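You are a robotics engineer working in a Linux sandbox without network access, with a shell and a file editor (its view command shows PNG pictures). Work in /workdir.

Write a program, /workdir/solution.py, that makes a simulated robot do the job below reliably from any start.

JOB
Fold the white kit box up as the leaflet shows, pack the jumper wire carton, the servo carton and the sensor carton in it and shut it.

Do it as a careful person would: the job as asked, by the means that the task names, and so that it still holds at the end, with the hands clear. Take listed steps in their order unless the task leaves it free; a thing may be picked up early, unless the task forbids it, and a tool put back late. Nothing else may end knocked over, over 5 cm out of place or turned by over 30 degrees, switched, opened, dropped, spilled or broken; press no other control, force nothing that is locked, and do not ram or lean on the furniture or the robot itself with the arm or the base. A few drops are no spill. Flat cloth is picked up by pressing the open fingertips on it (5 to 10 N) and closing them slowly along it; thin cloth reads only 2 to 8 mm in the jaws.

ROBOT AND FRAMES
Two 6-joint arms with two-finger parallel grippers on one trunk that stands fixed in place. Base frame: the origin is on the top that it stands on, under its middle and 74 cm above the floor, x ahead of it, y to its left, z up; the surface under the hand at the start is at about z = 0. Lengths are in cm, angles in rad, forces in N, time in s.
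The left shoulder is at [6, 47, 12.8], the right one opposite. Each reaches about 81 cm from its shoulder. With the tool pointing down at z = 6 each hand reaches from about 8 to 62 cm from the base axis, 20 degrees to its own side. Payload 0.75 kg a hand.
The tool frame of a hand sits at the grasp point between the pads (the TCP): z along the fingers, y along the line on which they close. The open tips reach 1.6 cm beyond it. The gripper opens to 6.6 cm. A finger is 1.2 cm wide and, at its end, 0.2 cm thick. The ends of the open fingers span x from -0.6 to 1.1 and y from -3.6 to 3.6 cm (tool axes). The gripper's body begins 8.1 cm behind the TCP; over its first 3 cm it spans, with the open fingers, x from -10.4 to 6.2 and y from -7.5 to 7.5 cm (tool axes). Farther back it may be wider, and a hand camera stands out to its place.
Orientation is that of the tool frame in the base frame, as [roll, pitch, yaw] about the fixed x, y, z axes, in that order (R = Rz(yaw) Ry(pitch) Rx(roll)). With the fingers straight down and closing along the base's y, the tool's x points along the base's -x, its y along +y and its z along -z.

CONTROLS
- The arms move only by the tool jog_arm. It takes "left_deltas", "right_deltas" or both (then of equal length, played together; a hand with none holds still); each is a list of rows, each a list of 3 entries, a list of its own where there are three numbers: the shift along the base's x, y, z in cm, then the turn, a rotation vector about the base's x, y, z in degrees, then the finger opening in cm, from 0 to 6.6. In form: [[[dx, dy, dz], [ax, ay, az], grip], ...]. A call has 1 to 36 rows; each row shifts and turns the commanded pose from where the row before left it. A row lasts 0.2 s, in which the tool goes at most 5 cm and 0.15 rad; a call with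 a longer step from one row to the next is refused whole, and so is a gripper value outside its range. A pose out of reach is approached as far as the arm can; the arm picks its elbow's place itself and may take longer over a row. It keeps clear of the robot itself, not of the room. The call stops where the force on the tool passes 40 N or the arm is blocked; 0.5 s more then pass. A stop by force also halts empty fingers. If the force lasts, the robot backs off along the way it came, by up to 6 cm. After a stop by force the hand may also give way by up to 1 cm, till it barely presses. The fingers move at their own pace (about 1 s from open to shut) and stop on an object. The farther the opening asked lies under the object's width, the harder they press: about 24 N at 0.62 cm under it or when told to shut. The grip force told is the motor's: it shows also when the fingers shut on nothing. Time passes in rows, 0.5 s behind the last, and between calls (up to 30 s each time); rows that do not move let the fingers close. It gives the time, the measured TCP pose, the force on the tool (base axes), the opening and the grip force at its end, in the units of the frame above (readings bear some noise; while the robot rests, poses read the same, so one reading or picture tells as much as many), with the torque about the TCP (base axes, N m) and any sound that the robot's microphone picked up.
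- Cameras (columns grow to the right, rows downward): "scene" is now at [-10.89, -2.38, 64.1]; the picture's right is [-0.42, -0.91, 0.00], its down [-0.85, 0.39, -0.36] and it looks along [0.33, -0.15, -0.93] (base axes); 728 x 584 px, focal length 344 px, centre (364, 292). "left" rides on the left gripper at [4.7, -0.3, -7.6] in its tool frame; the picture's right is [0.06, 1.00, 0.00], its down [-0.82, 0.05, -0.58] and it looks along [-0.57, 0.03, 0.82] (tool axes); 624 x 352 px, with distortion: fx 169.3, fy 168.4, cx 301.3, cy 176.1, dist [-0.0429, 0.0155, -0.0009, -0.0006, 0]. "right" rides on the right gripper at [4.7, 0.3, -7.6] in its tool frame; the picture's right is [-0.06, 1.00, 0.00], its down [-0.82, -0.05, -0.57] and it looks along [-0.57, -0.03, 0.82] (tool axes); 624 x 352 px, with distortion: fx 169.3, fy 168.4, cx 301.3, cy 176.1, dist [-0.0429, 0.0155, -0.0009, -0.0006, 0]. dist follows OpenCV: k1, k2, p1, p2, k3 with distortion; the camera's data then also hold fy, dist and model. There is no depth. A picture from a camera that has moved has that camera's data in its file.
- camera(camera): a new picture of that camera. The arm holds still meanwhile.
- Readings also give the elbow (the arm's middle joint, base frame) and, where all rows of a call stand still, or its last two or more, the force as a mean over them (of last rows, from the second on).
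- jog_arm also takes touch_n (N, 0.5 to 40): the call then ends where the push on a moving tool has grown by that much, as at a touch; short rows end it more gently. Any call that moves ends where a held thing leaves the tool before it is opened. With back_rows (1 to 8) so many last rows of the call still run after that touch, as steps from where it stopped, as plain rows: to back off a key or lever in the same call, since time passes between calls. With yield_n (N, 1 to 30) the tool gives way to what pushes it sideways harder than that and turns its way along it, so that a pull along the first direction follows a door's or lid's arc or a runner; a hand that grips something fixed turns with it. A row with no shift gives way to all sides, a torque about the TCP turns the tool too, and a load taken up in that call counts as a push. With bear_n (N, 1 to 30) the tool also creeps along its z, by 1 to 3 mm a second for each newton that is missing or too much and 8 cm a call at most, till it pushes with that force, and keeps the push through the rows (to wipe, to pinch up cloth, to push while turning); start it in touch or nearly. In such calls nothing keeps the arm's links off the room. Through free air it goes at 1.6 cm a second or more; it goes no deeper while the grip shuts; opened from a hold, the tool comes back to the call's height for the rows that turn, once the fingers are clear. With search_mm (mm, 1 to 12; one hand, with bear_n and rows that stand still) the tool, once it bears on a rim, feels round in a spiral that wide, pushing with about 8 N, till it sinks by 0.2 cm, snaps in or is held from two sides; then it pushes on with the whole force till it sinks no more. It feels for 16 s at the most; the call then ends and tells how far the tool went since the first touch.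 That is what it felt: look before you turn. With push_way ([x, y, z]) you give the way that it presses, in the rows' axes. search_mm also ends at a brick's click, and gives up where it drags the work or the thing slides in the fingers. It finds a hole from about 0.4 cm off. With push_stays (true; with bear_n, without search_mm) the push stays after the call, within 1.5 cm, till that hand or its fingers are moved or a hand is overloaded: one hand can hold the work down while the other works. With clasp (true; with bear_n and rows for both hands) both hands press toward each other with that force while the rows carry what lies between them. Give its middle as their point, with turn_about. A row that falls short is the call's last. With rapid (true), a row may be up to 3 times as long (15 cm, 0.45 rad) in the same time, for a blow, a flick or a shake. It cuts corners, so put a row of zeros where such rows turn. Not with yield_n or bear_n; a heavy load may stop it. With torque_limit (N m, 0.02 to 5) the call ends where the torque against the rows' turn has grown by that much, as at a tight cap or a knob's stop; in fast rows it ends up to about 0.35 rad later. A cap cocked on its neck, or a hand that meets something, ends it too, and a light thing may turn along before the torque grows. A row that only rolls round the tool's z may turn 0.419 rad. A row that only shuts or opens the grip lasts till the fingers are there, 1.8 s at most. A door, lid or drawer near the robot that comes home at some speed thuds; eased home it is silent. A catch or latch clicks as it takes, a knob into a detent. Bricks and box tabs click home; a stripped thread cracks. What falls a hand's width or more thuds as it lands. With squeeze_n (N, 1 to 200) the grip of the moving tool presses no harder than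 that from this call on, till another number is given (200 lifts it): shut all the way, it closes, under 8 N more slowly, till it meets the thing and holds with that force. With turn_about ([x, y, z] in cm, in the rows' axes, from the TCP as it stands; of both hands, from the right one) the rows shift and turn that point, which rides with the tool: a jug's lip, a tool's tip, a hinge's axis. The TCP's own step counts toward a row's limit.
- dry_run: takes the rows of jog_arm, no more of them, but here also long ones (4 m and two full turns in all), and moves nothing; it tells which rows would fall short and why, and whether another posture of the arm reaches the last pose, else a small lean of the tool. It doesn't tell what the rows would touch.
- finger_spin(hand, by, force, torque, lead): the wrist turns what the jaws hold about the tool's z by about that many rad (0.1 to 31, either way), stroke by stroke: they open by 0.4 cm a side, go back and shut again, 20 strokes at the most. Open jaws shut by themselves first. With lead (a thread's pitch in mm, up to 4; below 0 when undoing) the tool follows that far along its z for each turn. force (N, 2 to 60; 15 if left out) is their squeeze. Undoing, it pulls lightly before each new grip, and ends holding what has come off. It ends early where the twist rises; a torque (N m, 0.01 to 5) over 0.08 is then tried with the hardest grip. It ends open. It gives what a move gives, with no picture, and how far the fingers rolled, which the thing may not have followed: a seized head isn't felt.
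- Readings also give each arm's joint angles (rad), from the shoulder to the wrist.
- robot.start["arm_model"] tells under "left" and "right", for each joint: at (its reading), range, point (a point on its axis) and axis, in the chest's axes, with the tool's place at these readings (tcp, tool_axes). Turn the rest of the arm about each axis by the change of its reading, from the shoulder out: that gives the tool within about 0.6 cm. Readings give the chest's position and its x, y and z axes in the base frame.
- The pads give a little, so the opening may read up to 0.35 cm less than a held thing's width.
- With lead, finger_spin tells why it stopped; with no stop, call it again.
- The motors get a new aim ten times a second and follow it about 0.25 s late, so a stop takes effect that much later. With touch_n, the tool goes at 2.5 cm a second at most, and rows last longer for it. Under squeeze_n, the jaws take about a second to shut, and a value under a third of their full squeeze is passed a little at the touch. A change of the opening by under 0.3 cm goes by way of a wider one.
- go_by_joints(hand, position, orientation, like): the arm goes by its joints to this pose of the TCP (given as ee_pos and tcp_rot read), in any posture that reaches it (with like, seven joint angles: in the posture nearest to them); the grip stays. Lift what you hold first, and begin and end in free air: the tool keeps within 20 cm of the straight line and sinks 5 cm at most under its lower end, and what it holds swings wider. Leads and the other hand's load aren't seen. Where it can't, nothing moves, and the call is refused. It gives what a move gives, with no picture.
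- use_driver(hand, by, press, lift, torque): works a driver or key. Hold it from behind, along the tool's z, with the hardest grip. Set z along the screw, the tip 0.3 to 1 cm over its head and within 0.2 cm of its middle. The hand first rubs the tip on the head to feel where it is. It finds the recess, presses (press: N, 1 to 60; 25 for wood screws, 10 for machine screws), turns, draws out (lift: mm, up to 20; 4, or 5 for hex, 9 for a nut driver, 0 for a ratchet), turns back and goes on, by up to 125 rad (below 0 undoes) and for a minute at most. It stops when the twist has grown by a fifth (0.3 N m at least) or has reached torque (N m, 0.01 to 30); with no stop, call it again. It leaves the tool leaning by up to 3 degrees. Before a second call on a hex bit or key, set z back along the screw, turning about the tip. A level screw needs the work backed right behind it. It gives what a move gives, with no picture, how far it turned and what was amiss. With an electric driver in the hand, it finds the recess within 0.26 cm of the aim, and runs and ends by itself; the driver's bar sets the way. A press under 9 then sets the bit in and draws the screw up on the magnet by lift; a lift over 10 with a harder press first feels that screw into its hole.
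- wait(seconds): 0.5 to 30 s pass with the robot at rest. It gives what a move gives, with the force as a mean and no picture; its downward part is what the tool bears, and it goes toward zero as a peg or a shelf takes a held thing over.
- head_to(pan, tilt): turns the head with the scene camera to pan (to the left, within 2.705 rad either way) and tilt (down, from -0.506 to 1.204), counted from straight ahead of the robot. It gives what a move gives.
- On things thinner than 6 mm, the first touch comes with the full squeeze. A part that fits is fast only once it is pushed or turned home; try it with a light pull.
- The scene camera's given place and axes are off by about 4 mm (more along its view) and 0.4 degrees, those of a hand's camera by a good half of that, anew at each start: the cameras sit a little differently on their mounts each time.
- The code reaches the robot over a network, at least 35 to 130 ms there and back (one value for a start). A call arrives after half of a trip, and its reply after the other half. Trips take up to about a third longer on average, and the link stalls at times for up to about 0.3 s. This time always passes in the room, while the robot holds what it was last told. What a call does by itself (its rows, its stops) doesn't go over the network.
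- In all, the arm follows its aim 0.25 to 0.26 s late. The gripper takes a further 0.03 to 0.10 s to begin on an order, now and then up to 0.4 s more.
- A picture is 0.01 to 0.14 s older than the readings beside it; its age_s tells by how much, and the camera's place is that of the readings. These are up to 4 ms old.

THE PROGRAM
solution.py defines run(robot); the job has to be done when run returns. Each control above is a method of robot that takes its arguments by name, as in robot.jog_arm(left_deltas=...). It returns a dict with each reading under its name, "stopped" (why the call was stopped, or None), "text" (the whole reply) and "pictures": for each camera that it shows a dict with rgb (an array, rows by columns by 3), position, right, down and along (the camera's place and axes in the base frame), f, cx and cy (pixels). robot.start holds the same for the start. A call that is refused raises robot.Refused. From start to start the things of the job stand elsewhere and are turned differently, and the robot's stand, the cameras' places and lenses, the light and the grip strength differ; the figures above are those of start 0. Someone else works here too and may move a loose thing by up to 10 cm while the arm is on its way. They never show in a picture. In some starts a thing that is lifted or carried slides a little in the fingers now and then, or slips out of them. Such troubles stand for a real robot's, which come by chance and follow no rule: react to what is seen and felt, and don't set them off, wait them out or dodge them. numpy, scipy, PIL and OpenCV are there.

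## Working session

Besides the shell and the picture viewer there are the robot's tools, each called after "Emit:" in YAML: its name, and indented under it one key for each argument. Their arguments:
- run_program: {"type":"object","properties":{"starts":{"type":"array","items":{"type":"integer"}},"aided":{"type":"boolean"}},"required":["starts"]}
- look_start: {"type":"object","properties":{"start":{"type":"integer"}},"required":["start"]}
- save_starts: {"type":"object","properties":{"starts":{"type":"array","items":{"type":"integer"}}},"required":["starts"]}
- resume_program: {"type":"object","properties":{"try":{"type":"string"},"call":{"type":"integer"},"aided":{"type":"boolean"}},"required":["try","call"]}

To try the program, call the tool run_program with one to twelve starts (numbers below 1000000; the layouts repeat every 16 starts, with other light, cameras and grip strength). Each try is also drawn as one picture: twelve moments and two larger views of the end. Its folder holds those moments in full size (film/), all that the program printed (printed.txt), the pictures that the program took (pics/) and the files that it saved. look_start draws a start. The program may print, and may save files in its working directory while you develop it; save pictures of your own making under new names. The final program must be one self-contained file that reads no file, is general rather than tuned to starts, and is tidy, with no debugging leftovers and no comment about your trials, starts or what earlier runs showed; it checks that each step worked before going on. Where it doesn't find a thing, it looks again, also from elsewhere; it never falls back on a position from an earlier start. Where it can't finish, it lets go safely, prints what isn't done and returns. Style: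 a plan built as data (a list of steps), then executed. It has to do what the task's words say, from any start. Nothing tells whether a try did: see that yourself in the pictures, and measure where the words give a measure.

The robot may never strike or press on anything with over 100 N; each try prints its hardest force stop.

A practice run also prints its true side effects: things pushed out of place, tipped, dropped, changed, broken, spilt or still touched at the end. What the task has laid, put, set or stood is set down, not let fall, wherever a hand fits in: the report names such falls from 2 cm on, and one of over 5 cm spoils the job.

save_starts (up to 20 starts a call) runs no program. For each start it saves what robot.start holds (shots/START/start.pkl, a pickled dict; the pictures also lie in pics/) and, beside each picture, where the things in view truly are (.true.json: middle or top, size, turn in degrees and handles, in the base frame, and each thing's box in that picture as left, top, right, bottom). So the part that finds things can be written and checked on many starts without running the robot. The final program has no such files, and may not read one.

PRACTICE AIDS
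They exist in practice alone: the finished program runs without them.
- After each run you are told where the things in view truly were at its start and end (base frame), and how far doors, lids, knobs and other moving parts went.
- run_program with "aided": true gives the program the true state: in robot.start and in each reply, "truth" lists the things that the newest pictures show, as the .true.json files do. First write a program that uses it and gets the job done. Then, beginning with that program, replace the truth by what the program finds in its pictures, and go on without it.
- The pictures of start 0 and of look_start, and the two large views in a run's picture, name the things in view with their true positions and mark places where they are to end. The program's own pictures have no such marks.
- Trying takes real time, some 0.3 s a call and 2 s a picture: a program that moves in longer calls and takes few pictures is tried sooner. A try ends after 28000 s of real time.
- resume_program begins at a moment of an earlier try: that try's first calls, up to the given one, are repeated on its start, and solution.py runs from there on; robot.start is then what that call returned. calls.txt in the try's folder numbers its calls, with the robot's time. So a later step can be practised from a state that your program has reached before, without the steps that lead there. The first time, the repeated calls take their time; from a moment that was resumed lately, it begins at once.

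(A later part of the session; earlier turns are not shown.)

```bash
cd /workdir; ./last
```

```text
== /workdir/runs/065_start13
resumed 730.6 730.6
#264 749s pressed [-0.1   0.7  -0.18] -0.11 -0.03 -0.04 -0.06 (20.3,-6.0,-4.0,t0) W-=98.6  |l [-0.19 34.21 -0.02] F=[-2 25  9] g=6.6 |r [-0.25 18.3   0.45] F=[ 0 -4 17] g=0.0
#265 752s arc (20.3,-6.0,-4.0,t0) P=8.3  |l [-0.07 32.43  3.08] F=[  1   2 -10] g=6.6
#268 760s over 121.4 (20.3,-6.0,-4.0,t0) P=119.9  |l [-0.04 28.45  2.92] F=[-6 11  3] g=3.0
#270 763s off (20.3,-6.0,-4.0,t0) P=63.5 
#273 767s FLAP (20.3,-6.1,-3.0,t0)  
#277 778s held (20.3,-6.0,-4.0,t0) I=95.1 T=84.1  |r [-0.07 -7.63  6.  ] F=[ 0 -2 17] g=5.0
#280 783s pinched (20.3,-6.0,-4.0,t0) I=93.1 T=86.1  |l [ 0.03 31.02  2.2 ] F=[ 3 -1  7] g=0.2
#282 789s back (20.3,-6.0,-4.0,t0) I=90.7 T=88.5 L=13.2 P=61.1  |l [ 0.06 20.16 19.47] F=[-7 17 -6] g=0.2 |r [-0.06 -7.63  5.94] F=[-2 -3 16] g=5.0
#286 800s let go (20.4,-6.0,-4.0,t0) L=-0.5 P=63.7  |l [-0.01 29.43 13.81] F=[ 0 -1 -8] g=3.0
#289 808s below (20.4,-6.0,-4.0,t0) B=16.7  |l [ 0.11 28.19  2.  ] F=[-7  5  3] g=0.0
#291 810s 23.5 7 (20.4,-6.0,-4.0,t0) B=31.1 L=5.8  |l [ 0.26 23.38  7.02] F=[ 0  3 -7] g=0.0 |r [-0.05 -7.58  5.91] F=[-2 -2 15] g=5.0
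#293 813s 17.5 11 (20.4,-6.0,-4.0,t0) B=48.6 L=9.7  |l [ 0.12 17.49 10.99] F=[-5  8  0] g=0.0 |r [-0.06 -7.59  5.91] F=[-2 -2 16] g=5.0
#295 815s 13 13 (20.4,-6.0,-4.0,t0) B=67.6  |l [ 0.25 13.05 12.96] F=[-7 10 -2] g=0.0 |r [-0.05 -7.59  5.92] F=[-3 -1 17] g=5.0
#297 817s 9 14 (20.4,-6.0,-4.0,t0) B=83.8  |l [ 0.22  9.14 13.97] F=[-5 12 -1] g=0.0 |r [-0.05 -7.6   5.92] F=[-2 -2 16] g=5.0
#299 819s 5.8 13.6 (20.4,-6.0,-4.0,t0) I=89.5 B=90.5 L=18.8  |l [ 0.3   5.93 13.66] F=[-5 12  0] g=0.0 |r [-0.05 -7.61  5.91] F=[-1 -3 16] g=5.0
#301 821s 7.3 8.8 (20.5,-6.0,-4.0,t0) T=90.1 L=22.8  |l [0.26 7.09 9.23] F=[2 0 7] g=0.0 |r [-0.15 -7.62  5.91] F=[-2 -1 16] g=5.0
#303 823s 5 8.5 (20.5,-6.0,-4.0,t0) L=47.2  |l [0.33 5.06 8.5 ] F=[-5 15  2] g=0.0 |r [-0.15 -7.62  5.9 ] F=[-2 -1 16] g=5.0
#305 825s 2.5 9 (20.5,-6.0,-4.0,t0) I=88.2 L=58.1  |l [0.32 2.51 9.12] F=[-5 13  1] g=0.0 |r [-0.14 -7.62  5.9 ] F=[-2 -1 15] g=5.0
#307 826s 1 9.7 (20.5,-6.0,-4.0,t0) L=59.5  |l [0.27 0.92 9.85] F=[-5 13  0] g=0.0 |r [-0.14 -7.62  5.9 ] F=[-2 -1 16] g=5.0
#309 829s free (20.5,-6.4,-4.0,t0) T=91.3 L=57.8  |l [0.25 1.23 9.95] F=[-3  4 -1] g=0.0
#313 836s cupped (20.5,-6.5,-4.0,t0) L=62.5 P=70.6  |r [-0.02 -5.59 11.35] F=[ 4 13  3] g=4.8
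#315 840s backed (20.5,-6.5,-4.0,t0)   |l [0.15 9.02 3.96] F=[-6 11  2] g=0.0
#317 841s (65, 80) (20.5,-6.5,-4.0,t0) B=89.0 L=65.9 P=82.6  |r [ 0.03 -5.46 10.83] F=[ 4 12  3] g=4.4 |l [0.2  9.11 3.84] F=[-4  5 -2] g=0.0
#319 843s (67, 100) (20.5,-6.5,-4.0,t0) P=101.2  |r [ 0.06 -5.32 10.16] F=[5 9 2] g=3.8 |l [0.3  9.09 3.89] F=[-4  5 -1] g=0.0
#321 845s (69, 116) (20.5,-6.5,-4.0,t0) L=71.2 P=116.4  |r [ 0.06 -5.22  9.61] F=[4 7 1] g=3.3 |l [0.34 9.1  3.91] F=[-2  6 -1] g=0.0
#323 846s (74, 116) (20.5,-6.5,-4.0,t0) L=76.7  |r [ 0.13 -5.56  8.22] F=[ 3 -2  7] g=3.3 |l [0.37 9.1  3.92] F=[-1  5  0] g=0.0
#325 848s (79, 112) (20.4,-6.5,-5.0,t0) L=81.6 P=110.7  |r [ 0.29 -5.79  6.97] F=[-1  0  5] g=3.4 |l [0.34 9.09 3.94] F=[-2  4 -1] g=0.0
#327 850s opened (20.1,-8.8,-5.0,t0) B=86.2 L=79.3 P=89.4  |r [ 0.03 -5.35  7.6 ] F=[ -5 -10   1] g=6.6
#329 852s 86 (20.0,-10.1,-6.0,t0) B=90.5 L=74.7 P=94.6  |r [ 0.18 -5.76  7.53] F=[ 2 16 14] g=6.6
   ! 854.6 ['stopped in row 6 (right hand): the force on the tool passed its limit at 40 N (the readings are from after the stop); the commanded pose is now the me']
.py", line 914, in stroke
    self.move({hand: path}, step, {hand: push} if push is not None else None, lead, free=False, **options)
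  File "solution.py", line 1341, in move
    ok = super().move(*a, **k); s.mark(); return ok
  File "solution.py", line 752, in move
    cut = self.jog(**moving, **options)
  File "solution.py", line 769, in jog
    raise Trouble(f"a move was stopped ({stopped})")
<run_path>.Trouble: a move was stopped (stopped in row 6 (right hand): the force on the tool passed its limit at 40 N (the readings are from after the stop); the commanded pose is now the measured one)
```

```bash
cd /workdir; wc -l src/*.py exp/e2*.py; cat mk last
```

```text
  113 src/10_geom.py
  101 src/15_box.py
  116 src/20_view.py
   34 src/22_cartons.py
  149 src/25_belief.py
   83 src/30_room.py
  195 src/40_rig.py
   49 src/45_site.py
   89 src/50_hands.py
  181 src/60_fold.py
   60 src/70_pack.py
   99 src/75_lid.py
   93 src/x_dev.py
   22 exp/e2.py
    5 exp/e20.py
    3 exp/e21.py
    4 exp/e22.py
 1396 total
#!/bin/bash
cd /workdir; cat src/[0-9][0-9]_*.py src/x_dev.py exp/$1.py > solution.py; python3 -m py_compile solution.py
#!/bin/bash
n=$(ls /workdir/runs | tail -1 | cut -c1-3)
for d in /workdir/runs/${n}_*; do echo "== $d"; cp $d/state.pkl /workdir/state.pkl 2>/dev/null; cut -c1-230 $d/out.txt; done
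```

```bash
cd /workdir; cat src/75_lid.py; cat exp/e22.py; cat src/x_dev.py
```

```text
# ---------------------------------------------------------------- the lid

class Shutter(Packer):
    """The moves that fold and shut the lid."""

    def tow(self, x, y, yaw):
        """Takes the box by its locked front to another place on the table."""
        def pose(site, grip):
            return site.pose(vec(0, -8.3, 2.8), slant(0), grip)

        hand, goal = self.site.front, Site(Box(x, y, yaw))
        self.travel(hand, lifted(pose(self.site, 3), 4))
        self.look(hand)
        self.stroke(hand, pose(self.site, 3), *[pose(self.site, 0)] * 4); self.show("pinched", hand)
        self.stroke(hand, pose(goal, 0), *[pose(goal, 3)] * 3, lifted(pose(goal, 3), 4))

    def fold_wing(self, s, top=160):
        site = self.site
        axes = slant(-90, -10 * s, -32)
        self.press(site.front, site.pose(vec(-5 * s, 22.5, 2 * HALF + sole(axes)), axes), 18)
        hinge = vec(8.7 * s, self.fingertip(site.front)[1], HALF)
        self.bend(site.back, site.name("wing", s), hinge, s * X, 4.05, lambda lean: slant(90, s * lean, 0.6 * (lean - 7)), top, 25)
        self.park(site.back)
        self.lift(site.front, 8)

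    def fold_flap(self, top=122):
        site = self.site
        axes = slant(-90, 0, -32)
        self.press(site.front, site.pose(vec(0, 18.5, 2 * HALF + sole(axes)), axes), 18)
        hinge = vec(self.fingertip(site.front)[0], 30.04, HALF)
        self.bend(site.back, "flap", hinge, Y, 4.22, lambda lean: slant(180, 0, lean), top, 0.5)
        self.lift(site.back, 5)
        self.lift(site.front, 8)

    def on_lid(self, back, lid, along, under=0.0):
        """The point on the lid's outer face, so far from its crease."""
        return Box(0, 0, 0, {"back": back, "lid": lid}).on("lid", (0, 13.74 + along, -HALF - under))

    def raise_lid(self):
        """Lifts the lid by its flap, so that it stays ajar."""
        site, rest = self.site, self.site.fold("flap")
        hand = site.back

        def pinch(back, grip, flap, lid=0):
            shape = Box(0, 0, 0, {"back": back, "lid": lid, "flap": flap})
            return self.site.pose(shape.on("flap", (0, 32.5, 0)), slant(180, 0, 90 - flap - back - lid), grip)

        axes = slant(90, 0, -42)
        self.travel(site.front, lifted(site.pose(vec(0, -7.5, 5.4 + sole(axes)), axes, 5), 2))
        self.look(site.front)
        self.press(site.front, self.site.pose(vec(0, -7.5, 5.4 + sole(axes)), axes, 5), 18); self.show("held", site.front)
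        self.travel(hand, lifted(pinch(0, 3, rest), 4))
        self.look(hand)
        self.stroke(hand, pinch(0, 3, rest), *[pinch(0, 0, rest)] * 4); self.show("pinched", hand)
        self.stroke(hand, *[pinch(a, 0, rest) for a in np.linspace(4, 54, 12)], step=1.5); self.look("scene"); self.show("back", hand, site.front)
        self.call("wait", seconds=5)
        self.stroke(hand, *[pinch(a, 0, rest) for a in (45, 36, 27, 20)], *[pinch(20, 3, rest)] * 3, step=1.5)
        pose = pinch(20, 3, rest)
        self.stroke(hand, pose._replace(p=pose.p - 4 * pose.R[:, 2])); self.look("scene"); self.show("let go", hand)

    def shut_lid(self):
        hand, lifter = self.site.back, self.site.front

        def poke(v, z):
            return self.site.pose(vec(0, v, z), slant(-90, 0, 45))

        def cup(lid, flap, clear=0.0):
            shape = Box(0, 0, 0, {"back": 89, "lid": lid, "flap": flap})
            top, front = shape.on("lid", (0, 27.4, -0.35 - clear)), shape.on("flap", (0, 32.7, -0.2 - clear))
            across = top - front
            return self.site.pose((top + front) / 2, slant(180, 0, -math.degrees(math.atan2(across[2], across[1]))), norm(across))

        self.travel(hand, poke(32.5, 5))
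        self.look(hand)
        self.stroke(hand, poke(32, 2.2), poke(28.3, 2)); self.show("below", hand)
        for v, z in ((23.5, 7), (17.5, 11), (13, 13), (9, 14), (5.8, 13.6), (7.3, 8.8), (5, 8.5), (2.5, 9), (1, 9.7)):
            self.stroke(hand, poke(v, z), step=0.8); self.look("scene"); self.show(f"{v} {z}", hand, lifter)
        front = self.pose(lifter)
        self.stroke(lifter, *[front._replace(p=front.p + self.site.R @ way) for way in (vec(0, -1, 1.2), vec(0, -7, 3), vec(0, -8, 12))], step=2)
        self.look("scene"); self.show("free", hand)
        self.stroke(lifter, *sweep(lifter, self.pose(lifter), lifted(cup(60, 62, 0.5), 3)), step=3)
        self.look(lifter)
        self.stroke(lifter, cup(60, 62, 0.5), cup(64, 64)); self.look("scene"); self.show("cupped", lifter)
        self.stroke(hand, poke(3, 12), poke(12, 9), poke(11.5, 3.8), poke(9.1, 3.8), step=1.5); self.look("scene"); self.show("backed", hand)
        for state in ((65, 80), (67, 100), (69, 116), (74, 116), (79, 112)):
            self.stroke(lifter, cup(*state), step=0.5); self.look("scene"); self.show(str(state), lifter, hand)
        press = lambda lid, lean: self.site.pose(self.on_lid(89, lid, 13.7, 0.1), slant(180, 0, lean), OPEN, Y)
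        self.stroke(lifter, press(79, -25), press(80, -10)); self.look("scene"); self.show("opened", lifter)
        self.stroke(lifter, press(86, -10), step=0.6); self.look("scene"); self.show("86", lifter)
        self.stroke(lifter, press(91, -10), step=0.6); self.look("scene"); self.show("91", lifter)
        self.bear(lifter, -5 * Z); self.show("press", hand, lifter)
        self.call("wait", seconds=3)
        self.lift(lifter, 2); self.look("scene"); self.show("up1", lifter)
        self.lift(lifter, 6); self.look("scene"); self.show("up", lifter)
        self.stroke(hand, poke(13, 5)); self.look("scene"); self.show("unbacked")
        self.park(hand); self.park(lifter)
        for _ in range(2):
            self.call("wait", seconds=15); self.look("scene"); print(self.true)
def experiment(A):
    S = A.site; F, L = S.front, S.back
    A.park(L); A.lift(F, 8); A.fold_flap(); A.look("scene"); A.show("FLAP")
    A.raise_lid(); A.shut_lid(); A.look("scene"); A.show("SHUT")

# ================= DEV ONLY
import pickle, copy, os, traceback
np.set_printoptions(precision=2, suppress=True, linewidth=200)
_out = open("out.txt", "w")
_print = print
def print(*a): _print(*a, file=_out, flush=True)
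TN={'front wall':'front','wall top':'top','inner wall':'inner','back wall':'back','lid flap':'flap','right lid wing':'right wing','left lid wing':'left wing'}
SHORT={'front':'F','top':'T','inner':'I','back':'B','lid':'L','flap':'P','right side':'S+','left side':'S-','right front ear':'fe+','left front ear':'fe-','right back ear':'be+','left back ear':'be-','right wing':'W+','left wing':'W-'}
class Dev([c for c in list(globals().values()) if isinstance(c, type) and issubclass(c, Rig)][-1]):
    feed = False
    def __init__(s, robot):
        s.robot = robot; s.log = []; s.hist = []; s.true = {}; s.things = {}; s.tilt = 0
        t = robot.start["time_s"]
        if t > 1:
            H = pickle.load(open("/workdir/state.pkl", "rb")); k = min(range(len(H)), key=lambda i: abs(H[i][0] - t) - 1e-6 * i)
            s.hist = H[:k + 1]; print("resumed", H[k][0], t); s.restore(H[k][1]); s.reply = robot.start; s.resumed = True
        else:
            super().__init__(robot); s.resumed = False
        s.note(robot.start)
    def dump(s):
        d = {k: v for k, v in s.__dict__.items() if k not in ("robot", "log", "hist", "reply", "arms", "belief")}
        d["arms"] = {h: {**a.__dict__, "aim": tuple(a.aim)} for h, a in s.arms.items()}; d["belief"] = s.belief.__dict__
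        def plain(v):
            if isinstance(v, tuple) and hasattr(v, "_fields"): return ("NT", type(v).__name__, [plain(x) for x in v])
            if isinstance(v, dict): return {k: plain(x) for k, x in v.items()}
            if isinstance(v, list): return [plain(x) for x in v]
            return v
        return copy.deepcopy(plain(d))
    def restore(s, d):
        def rich(v):
            if isinstance(v, tuple) and len(v) == 3 and isinstance(v[0], str) and v[0] == "NT": return globals()[v[1]](*[rich(x) for x in v[2]])
            if isinstance(v, dict): return {k: rich(x) for k, x in v.items()}
            if isinstance(v, list): return [rich(x) for x in v]
            return v
        d = rich(copy.deepcopy(d)); s.arms = {}
        for h, a in d.pop("arms").items():
            s.arms[h] = Arm.__new__(Arm); s.arms[h].__dict__.update(a); s.arms[h].aim = Pose(*a["aim"]); s.arms[h].__dict__.setdefault("known", True)
        s.belief = Belief.__new__(Belief); s.belief.__dict__.update(d.pop("belief")); s.__dict__.update(d)
    def mark(s): s.hist.append((s.reply["time_s"], s.dump()))
    def note(s, r):
        for t in r.get("truth", []):
            k = t["name"].replace("white kit box ", ""); k = TN.get(k, k)
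            if k == "white kit box": s.true.update(x=t["centre"][0], y=t["centre"][1], yaw=t["yaw"]); s.tilt = t["tilt"]; s.bz = t["centre"][2]
            elif k in FOLDS: s.true[k] = t["now"]
            else: s.things[k] = t
    def sync(s):
        """take the truth as a measurement"""
        B = s.belief
        for k, v in s.true.items():
            i = B.KEYS.index(k); e = v - B.x[i]
            if k == "yaw":
                e = (e + 180) % 360 - 180
                if abs(e) > 0.7: B.expect(k, B.x[i] + e, 0.4)
            elif k in "xy":
                last = getattr(s, "last" + k, None)
                if last is None: B.expect(k, v, 0.05)
                elif v != last: B.x[i] += v - last; B.P[i, i] += 0.04 ** 2
                setattr(s, "last" + k, v)
            else: B.expect(k, v, 0.3)
    def call(s, control, **a):
        r = super().call(control, **a); s.note(r); s.calls = getattr(s, "calls", 0) + 1
        if s.feed: s.sync()
        extra = [l for l in r.get("text", "").split("\n") if not l.startswith(("time_s", "left_", "right_", "chest", "head", "left joints", "right joints", "stops so far"))]
        if extra and control != "camera": print("   !", r.get("time_s"), [e[:150] for e in extra])
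        if control == "camera":
            cam = a["camera"]
            s.log.append(dict(cam=cam, pic=r["pictures"][cam], r={k: v for k, v in s.reply.items() if k not in ("pictures", "truth", "text")}, true=dict(s.true), things=dict(s.things), x=s.belief.x.copy(), P=s.belief.P.copy(), mounts=s.belief.mounts, tag=getattr(s, "tag", "")))
        return r
    def bear(s, *a): super().bear(*a); s.mark()
    def move(s, *a, **k):
        ok = super().move(*a, **k); s.mark(); return ok
    def look(s, cam):
        S = super().look(cam); s.log[-1].update(x1=s.belief.x.copy(), uv=S.uv, good=S.good); s.mark(); return S
    def show(s, tag, *hs, finger=None):
        txt = ""; b = s.site; T = s.true; old = getattr(s, "shown", {})
        for h in hs:
            P = s.pose(h); pt = tip_of(P) + (0 if finger is None else s.arms[h].gap / 2 * P.R[:, 1] * np.sign(P.R[:, 1] @ b.R @ finger)); txt += f" |{h[0]} {b.own(pt).round(2)} F={(s.arms[h].force @ b.R).round().astype(int)} g={s.arms[h].gap:.1f}"
        print(f"#{getattr(s,'calls',0)} {s.reply['time_s']:.0f}s {tag} ({T.get('x')},{T.get('y')},{T.get('yaw')},t{s.tilt})", " ".join(f"{SHORT[k]}={v:.1f}" for k, v in T.items() if k in FOLDS and abs(v - old.get(k, 0)) > 1.2), txt)
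        s.shown = {k: (v if abs(v - old.get(k, 0)) > 1.2 else old.get(k, 0)) for k, v in T.items()}
    def save(s):
        pickle.dump(s.log, open("log.pkl", "wb")); pickle.dump(s.hist, open("state.pkl", "wb"))
def run(robot):
    A = Dev(robot)
    try: experiment(A)
    except Exception: print("\n".join(l for l in traceback.format_exc().split("\n") if "~~" not in l and "^^" not in l)[-600:])
    A.save()
def begin(A):
    A.feed = True; A.call("head_to", pan=0, tilt=1.2)
    for h in HANDS: A.anchor(h)
    A.move({h: [Pose(vec(20, -33 * SIDE[h], 20), slant(180), OPEN)] for h in HANDS}); A.look("scene")
def rooms(A, tag, h, poses):
    o = other(h); print("   room", tag, "hands %.1f trunk %.1f spare %.2f" % (min(between_hands({h: p, o: A.pose(o)}) for p in poses), min(off_trunk(h, p) for p in poses), min(spare(h, p) for p in poses)))
```

```bash
cd /workdir; cat src/10_geom.py src/15_box.py src/30_room.py
```

```text
"""Folds the kit box, packs the three cartons in it and shuts it.

Lengths are in cm, angles in degrees (joint angles in rad), forces in N.
"""
import itertools
import math
import re
from collections import namedtuple

import cv2
import numpy as np
from scipy.spatial.transform import Rotation

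# ---------------------------------------------------------------- geometry

X, Y, Z = np.eye(3)
DEG = math.pi / 180
Pose = namedtuple("Pose", "p R grip")


class Trouble(Exception):
    """A step can't be done."""


def vec(*parts):
    return np.array(parts, float)


def norm(v):
    return float(np.linalg.norm(v))


def unit(v):
    return np.asarray(v, float) / norm(v)


def rotmat(v):
    return cv2.Rodrigues(np.asarray(v, float))[0]


def rotvec(R):
    return Rotation.from_matrix(R).as_rotvec()


def turn(axis, degrees):
    return rotmat(unit(axis) * degrees * DEG)


def frame(z, y):
    """The axes with this z whose y lies nearest to the given one."""
    z = unit(z)
    y = unit(y - z * np.dot(y, z))
    return np.column_stack([np.cross(y, z), y, z])


def twist(axis, point):
    """How space moves for each degree of a turn about the axis through the point."""
    return np.r_[np.cross(point, axis), axis] * DEG


def twists(R, point):
    """The twists of shifts along three axes and of turns about them."""
    return np.array([np.r_[a, 0, 0, 0] for a in R.T] + [twist(a, point) for a in R.T])


# ---------------------------------------------------------------- the arms' links

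HANDS = ("left", "right")
SIDE = {"left": -1, "right": 1}
UPPER, FORE, HAND, CRANK = 30.6, 30.0, 20.0, 0.197
LOWEST = vec(-3.0, -1.78, 0.15, -3.0, 0.12, -3.0)
HIGHEST = vec(3.0, 1.19, 3.05, 3.0, 2.15, 3.0)
Chain = namedtuple("Chain", "p R axes points")


def shoulder(hand):
    return vec(6, -47 * SIDE[hand], 12.8)


def chain(hand, q):
    """The tool's place and the joints' axes at these joint angles."""
    s, base = SIDE[hand], shoulder(hand)
    swing = rotmat(s * q[0] * Z)
    elbow = base + UPPER * swing @ rotmat((q[1] + CRANK) * Y) @ Z
    fore = swing @ rotmat((q[1] + q[2]) * Y)
    wrist = elbow + FORE * fore @ Z
    rolled = fore @ rotmat(s * q[3] * Z)
    R = rolled @ rotmat(q[4] * Y) @ rotmat(s * q[5] * Z)
    axes = np.array([s * Z, swing @ Y, swing @ Y, s * fore @ Z, rolled @ Y, s * R @ Z])
    return Chain(wrist + HAND * R @ Z, R, axes, np.array([base, base, elbow, wrist, wrist, wrist]))


def joints(hand, p, R):
    """The joint angles for a pose of the tool, with the arm stretched if it is out of reach."""
    s, w = SIDE[hand], p - HAND * R @ Z - shoulder(hand)
    swing = math.atan2(w[1], w[0])
    bend = math.acos(np.clip((w @ w - UPPER ** 2 - FORE ** 2) / (2 * UPPER * FORE), -1, 1))
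    lean = math.atan2(norm(w[:2]), w[2]) - math.atan2(FORE * math.sin(bend), UPPER + FORE * math.cos(bend))
    M = (rotmat(swing * Z) @ rotmat((lean + bend) * Y)).T @ R
    return vec(s * swing, lean - CRANK, bend + CRANK, s * math.atan2(M[1, 2], M[0, 2]),
               math.acos(np.clip(M[2, 2], -1, 1)), s * math.atan2(M[2, 1], -M[2, 0]))


def spare(hand, pose):
    """By how much the joints stay within their ranges at this pose (rad)."""
    q = joints(hand, pose.p, pose.R)
    return min((q - LOWEST).min(), (HIGHEST - q).min(), q[2] - CRANK - 0.2)


def levers(links, point):
    """How far the point goes for each rad of each joint, a column for each."""
    return np.cross(links.axes, point - links.points).T


# ---------------------------------------------------------------- the box

HALF = 0.15  # half the card's thickness
Panel = namedtuple("Panel", "parent at axis outline")


def mirrored(outline):
    return [(-x, y) for x, y in outline[::-1]]


def die_cut():
    """The flat blank, x to the right and y toward the lid. Each panel hangs on its parent by a crease."""
    def across(parent, y, way, half):
        return Panel(parent, vec(0, y, 0), way * X, half + mirrored(half))

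    cut = {
        "floor": across(None, 0, 1, [(9.15, -8.65), (9.15, 8.65)]),
        "front": across("floor", -8.65, -1, [(9.15, -13.76), (9.15, -8.65)]),
        "top": across("front", -13.76, -1, [(8.85, -14.45), (8.85, -13.76)]),
        "inner": across("top", -14.45, -1, [(3.35, -19.25), (3.35, -19.5), (6.7, -19.5), (6.7, -19.25),
                                            (8.55, -19.25), (8.85, -14.45)]),
        "back": across("floor", 8.65, 1, [(9.15, 8.65), (9.15, 13.74)]),
        "lid": across("back", 13.74, 1, [(8.7, 13.74), (8.7, 30.04)]),
        "flap": across("lid", 30.04, 1, [(8.2, 30.04), (7.0, 34.26)]),
    }
    for s, flip in ((1, list), (-1, mirrored)):
        side = named("side", s)
        cut[side] = Panel("floor", 9.15 * s * X, -s * Y,
                          flip([(9.15, -8.31), (14.26, -8.31), (14.26, 8.31), (9.15, 8.31)]))
        cut[named("front ear", s)] = Panel(side, -8.31 * Y, -X, flip(
            [(9.4, -14.2), (13.1, -14.2), (14.05, -12.5), (14.05, -8.31), (9.4, -8.31)]))
        cut[named("back ear", s)] = Panel(side, 8.31 * Y, X, flip(
            [(9.4, 8.31), (14.05, 8.31), (14.05, 12.3), (13.1, 14.05), (9.4, 14.05)]))
        cut[named("wing", s)] = Panel("lid", 8.7 * s * X, -s * Y, flip(
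            [(8.7, 14.4), (9.9, 15.0), (10.9, 15.9), (11.85, 17.3), (12.75, 19.1), (12.75, 27.8), (8.7, 29.4)]))
    return cut


def named(part, s):
    return ("right " if s > 0 else "left ") + part


def lineage(name):
    return [name] + lineage(PANELS[name].parent) if name else []


def rim_points(step=0.4):
    """Points along the panels' edges: panel's number, place and outward direction."""
    rows = []
    for i, panel in enumerate(PANELS.values()):
        corners = np.array([(x, y, 0) for x, y in panel.outline])
        for a, b in zip(corners, np.roll(corners, -1, 0)):
            n = int(norm(b - a) / step)
            rows += [(i, a + (b - a) * (k + 0.5) / n, np.cross(unit(b - a), Z)) for k in range(n * (n > 1))]
    return [np.array(column) for column in zip(*rows)]


PANELS = die_cut()
NAMES = list(PANELS)
FOLDS = NAMES[1:]
CARRIES = np.array([[fold in lineage(name) for fold in FOLDS] for name in NAMES])
RIM_PANEL, RIM_AT, RIM_OUT = rim_points()


class Box:
    """The box at a place on the table, with its creases at given angles."""

    def __init__(self, x, y, yaw, folds=None):
        self.centre, self.yaw, self.R = vec(x, y, 0), yaw, turn(Z, yaw)
        self.folds = {**dict.fromkeys(FOLDS, 0.0), **(folds or {})}
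        self.frames = {"floor": (self.R, vec(x, y, HALF))}
        for name in FOLDS:
            panel = PANELS[name]
            R, t = self.frames[panel.parent]
            bent = turn(panel.axis, self.folds[name])
            self.frames[name] = (R @ bent, t + R @ (panel.at - bent @ panel.at))

    def folded(self, folds):
        return Box(*self.centre[:2], self.yaw, {**self.folds, **folds})

    def at(self, point):
        """A point given in the box's axes, from the table under the floor's middle."""
        return self.centre + np.asarray(point, float) @ self.R.T

    def own(self, point):
        return (point - self.centre) @ self.R

    def on(self, name, point):
        """Where a point of the flat blank's panel is now."""
        R, t = self.frames[name]
        return np.asarray(point, float) @ R.T + t

    def corners(self, name, z=0.0):
        return self.on(name, [(x, y, z) for x, y in PANELS[name].outline])

    def twists(self):
        """The twists of its x, y and yaw, then of its creases."""
        hinges = [twist(self.frames[n][0] @ PANELS[n].axis, self.on(n, PANELS[n].at)) for n in FOLDS]
        return np.vstack([twists(np.eye(3), self.centre)[[0, 1, 5]], hinges])


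# ---------------------------------------------------------------- room for the hands

FINGER = np.array([[(-0.3, 0, 0.9), (1.0, 0.4, 1.63)], [(-0.7, 0.1, 0), (1.15, 0.9, 0.9)],
                   [(-1.6, 0.15, -2.3), (1.9, 1.9, 0)], [(-2.7, 0.35, -7.6), (3, 2.7, -2.3)]])
BODY = np.array([[(-3, -7.5, -10.1), (3, 7.5, -7.6)], [(3, -2, -9.8), (6.2, 2, -7.3)],
                 [(-10.5, -2.3, -14.8), (-3, 2.3, -9.7)], [(-3.3, -3.7, -22), (3.3, 3.7, -10.1)]])
TRUNK = [(vec(0, 0, z), 5.3) for z in (0, 1.5)] + [(vec(-0.35 * max(0, z - 9), 0, z), 3.2) for z in range(4, 50, 2)]
Solid = namedtuple("Solid", "p R blocks points")


def edge_points(blocks, step=2.0):
    """Points along the edges of blocks, each given by its lowest and its highest corner."""
    out = []
    for low, high in blocks:
        grid = np.stack(np.meshgrid(*[np.linspace(a, b, math.ceil((b - a) / step) + 1)
                                      for a, b in zip(low, high)]), -1).reshape(-1, 3)
        out.append(grid[((grid == low) | (grid == high)).sum(1) >= 2])
    return np.vstack(out)


FINGER_POINTS, BODY_POINTS = edge_points(FINGER), edge_points(BODY)


def solid(p, R, blocks):
    blocks = np.array(blocks, float)
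    return Solid(p, R, blocks, edge_points(blocks) @ R.T + p)


def gripper(pose, fingers=True):
    """The hand as a solid."""
    blocks, points = BODY, BODY_POINTS
    if fingers:
        one, rim = FINGER + pose.grip / 2 * Y, FINGER_POINTS + pose.grip / 2 * Y
        blocks = np.vstack([blocks, one, np.sort(one * (1, -1, 1), 1)])
        points = np.vstack([points, rim, rim * (1, -1, 1)])
    return Solid(pose.p, pose.R, blocks, points @ pose.R.T + pose.p)


def forearm(hand, pose):
    """The middles of balls of radius 4 that fill the forearm."""
    elbow, wrist = chain(hand, joints(hand, pose.p, pose.R)).points[2:4]
    return np.linspace(wrist, elbow, 10)


def distances(thing, points):
    """How far each point lies outside the solid."""
    own = ((points - thing.p) @ thing.R)[:, None]
    out = np.maximum(thing.blocks[:, 0] - own, own - thing.blocks[:, 1])
    return (np.linalg.norm(np.maximum(out, 0), axis=2) + np.minimum(out.max(2), 0)).min(1)


def apart(a, b):
    return min(distances(a, b.points).min(), distances(b, a.points).min())


def between_hands(poses):
    """The room between the two hands and their forearms."""
    a, b = (gripper(poses[hand]) for hand in HANDS)
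    arm_a, arm_b = (forearm(hand, poses[hand]) for hand in HANDS)
    return min(apart(a, b), distances(a, arm_b).min() - 4, distances(b, arm_a).min() - 4,
               np.linalg.norm(arm_a[:, None] - arm_b, axis=2).min() - 8)


def off_trunk(hand, pose):
    middles, radii = (np.array(part) for part in zip(*TRUNK))
    return min((distances(gripper(pose), middles) - radii).min(),
               (np.linalg.norm(forearm(hand, pose)[:, None] - middles, axis=2) - radii).min() - 4)


def off_things(hand, pose, things):
    own, arm = gripper(pose), forearm(hand, pose)
    return min([min(apart(own, thing), distances(thing, arm).min() - 4) for thing in things], default=99.0)


def panel_solids(box):
    """The box's panels that stand above the table, as solids."""
    out = []
    for name, (R, t) in box.frames.items():
        if box.corners(name)[:, 2].max() > 1:
            outline = np.array(PANELS[name].outline)
            out.append(solid(t, R, [[(*outline.min(0), -HALF), (*outline.max(0), HALF)]]))
    return out
```

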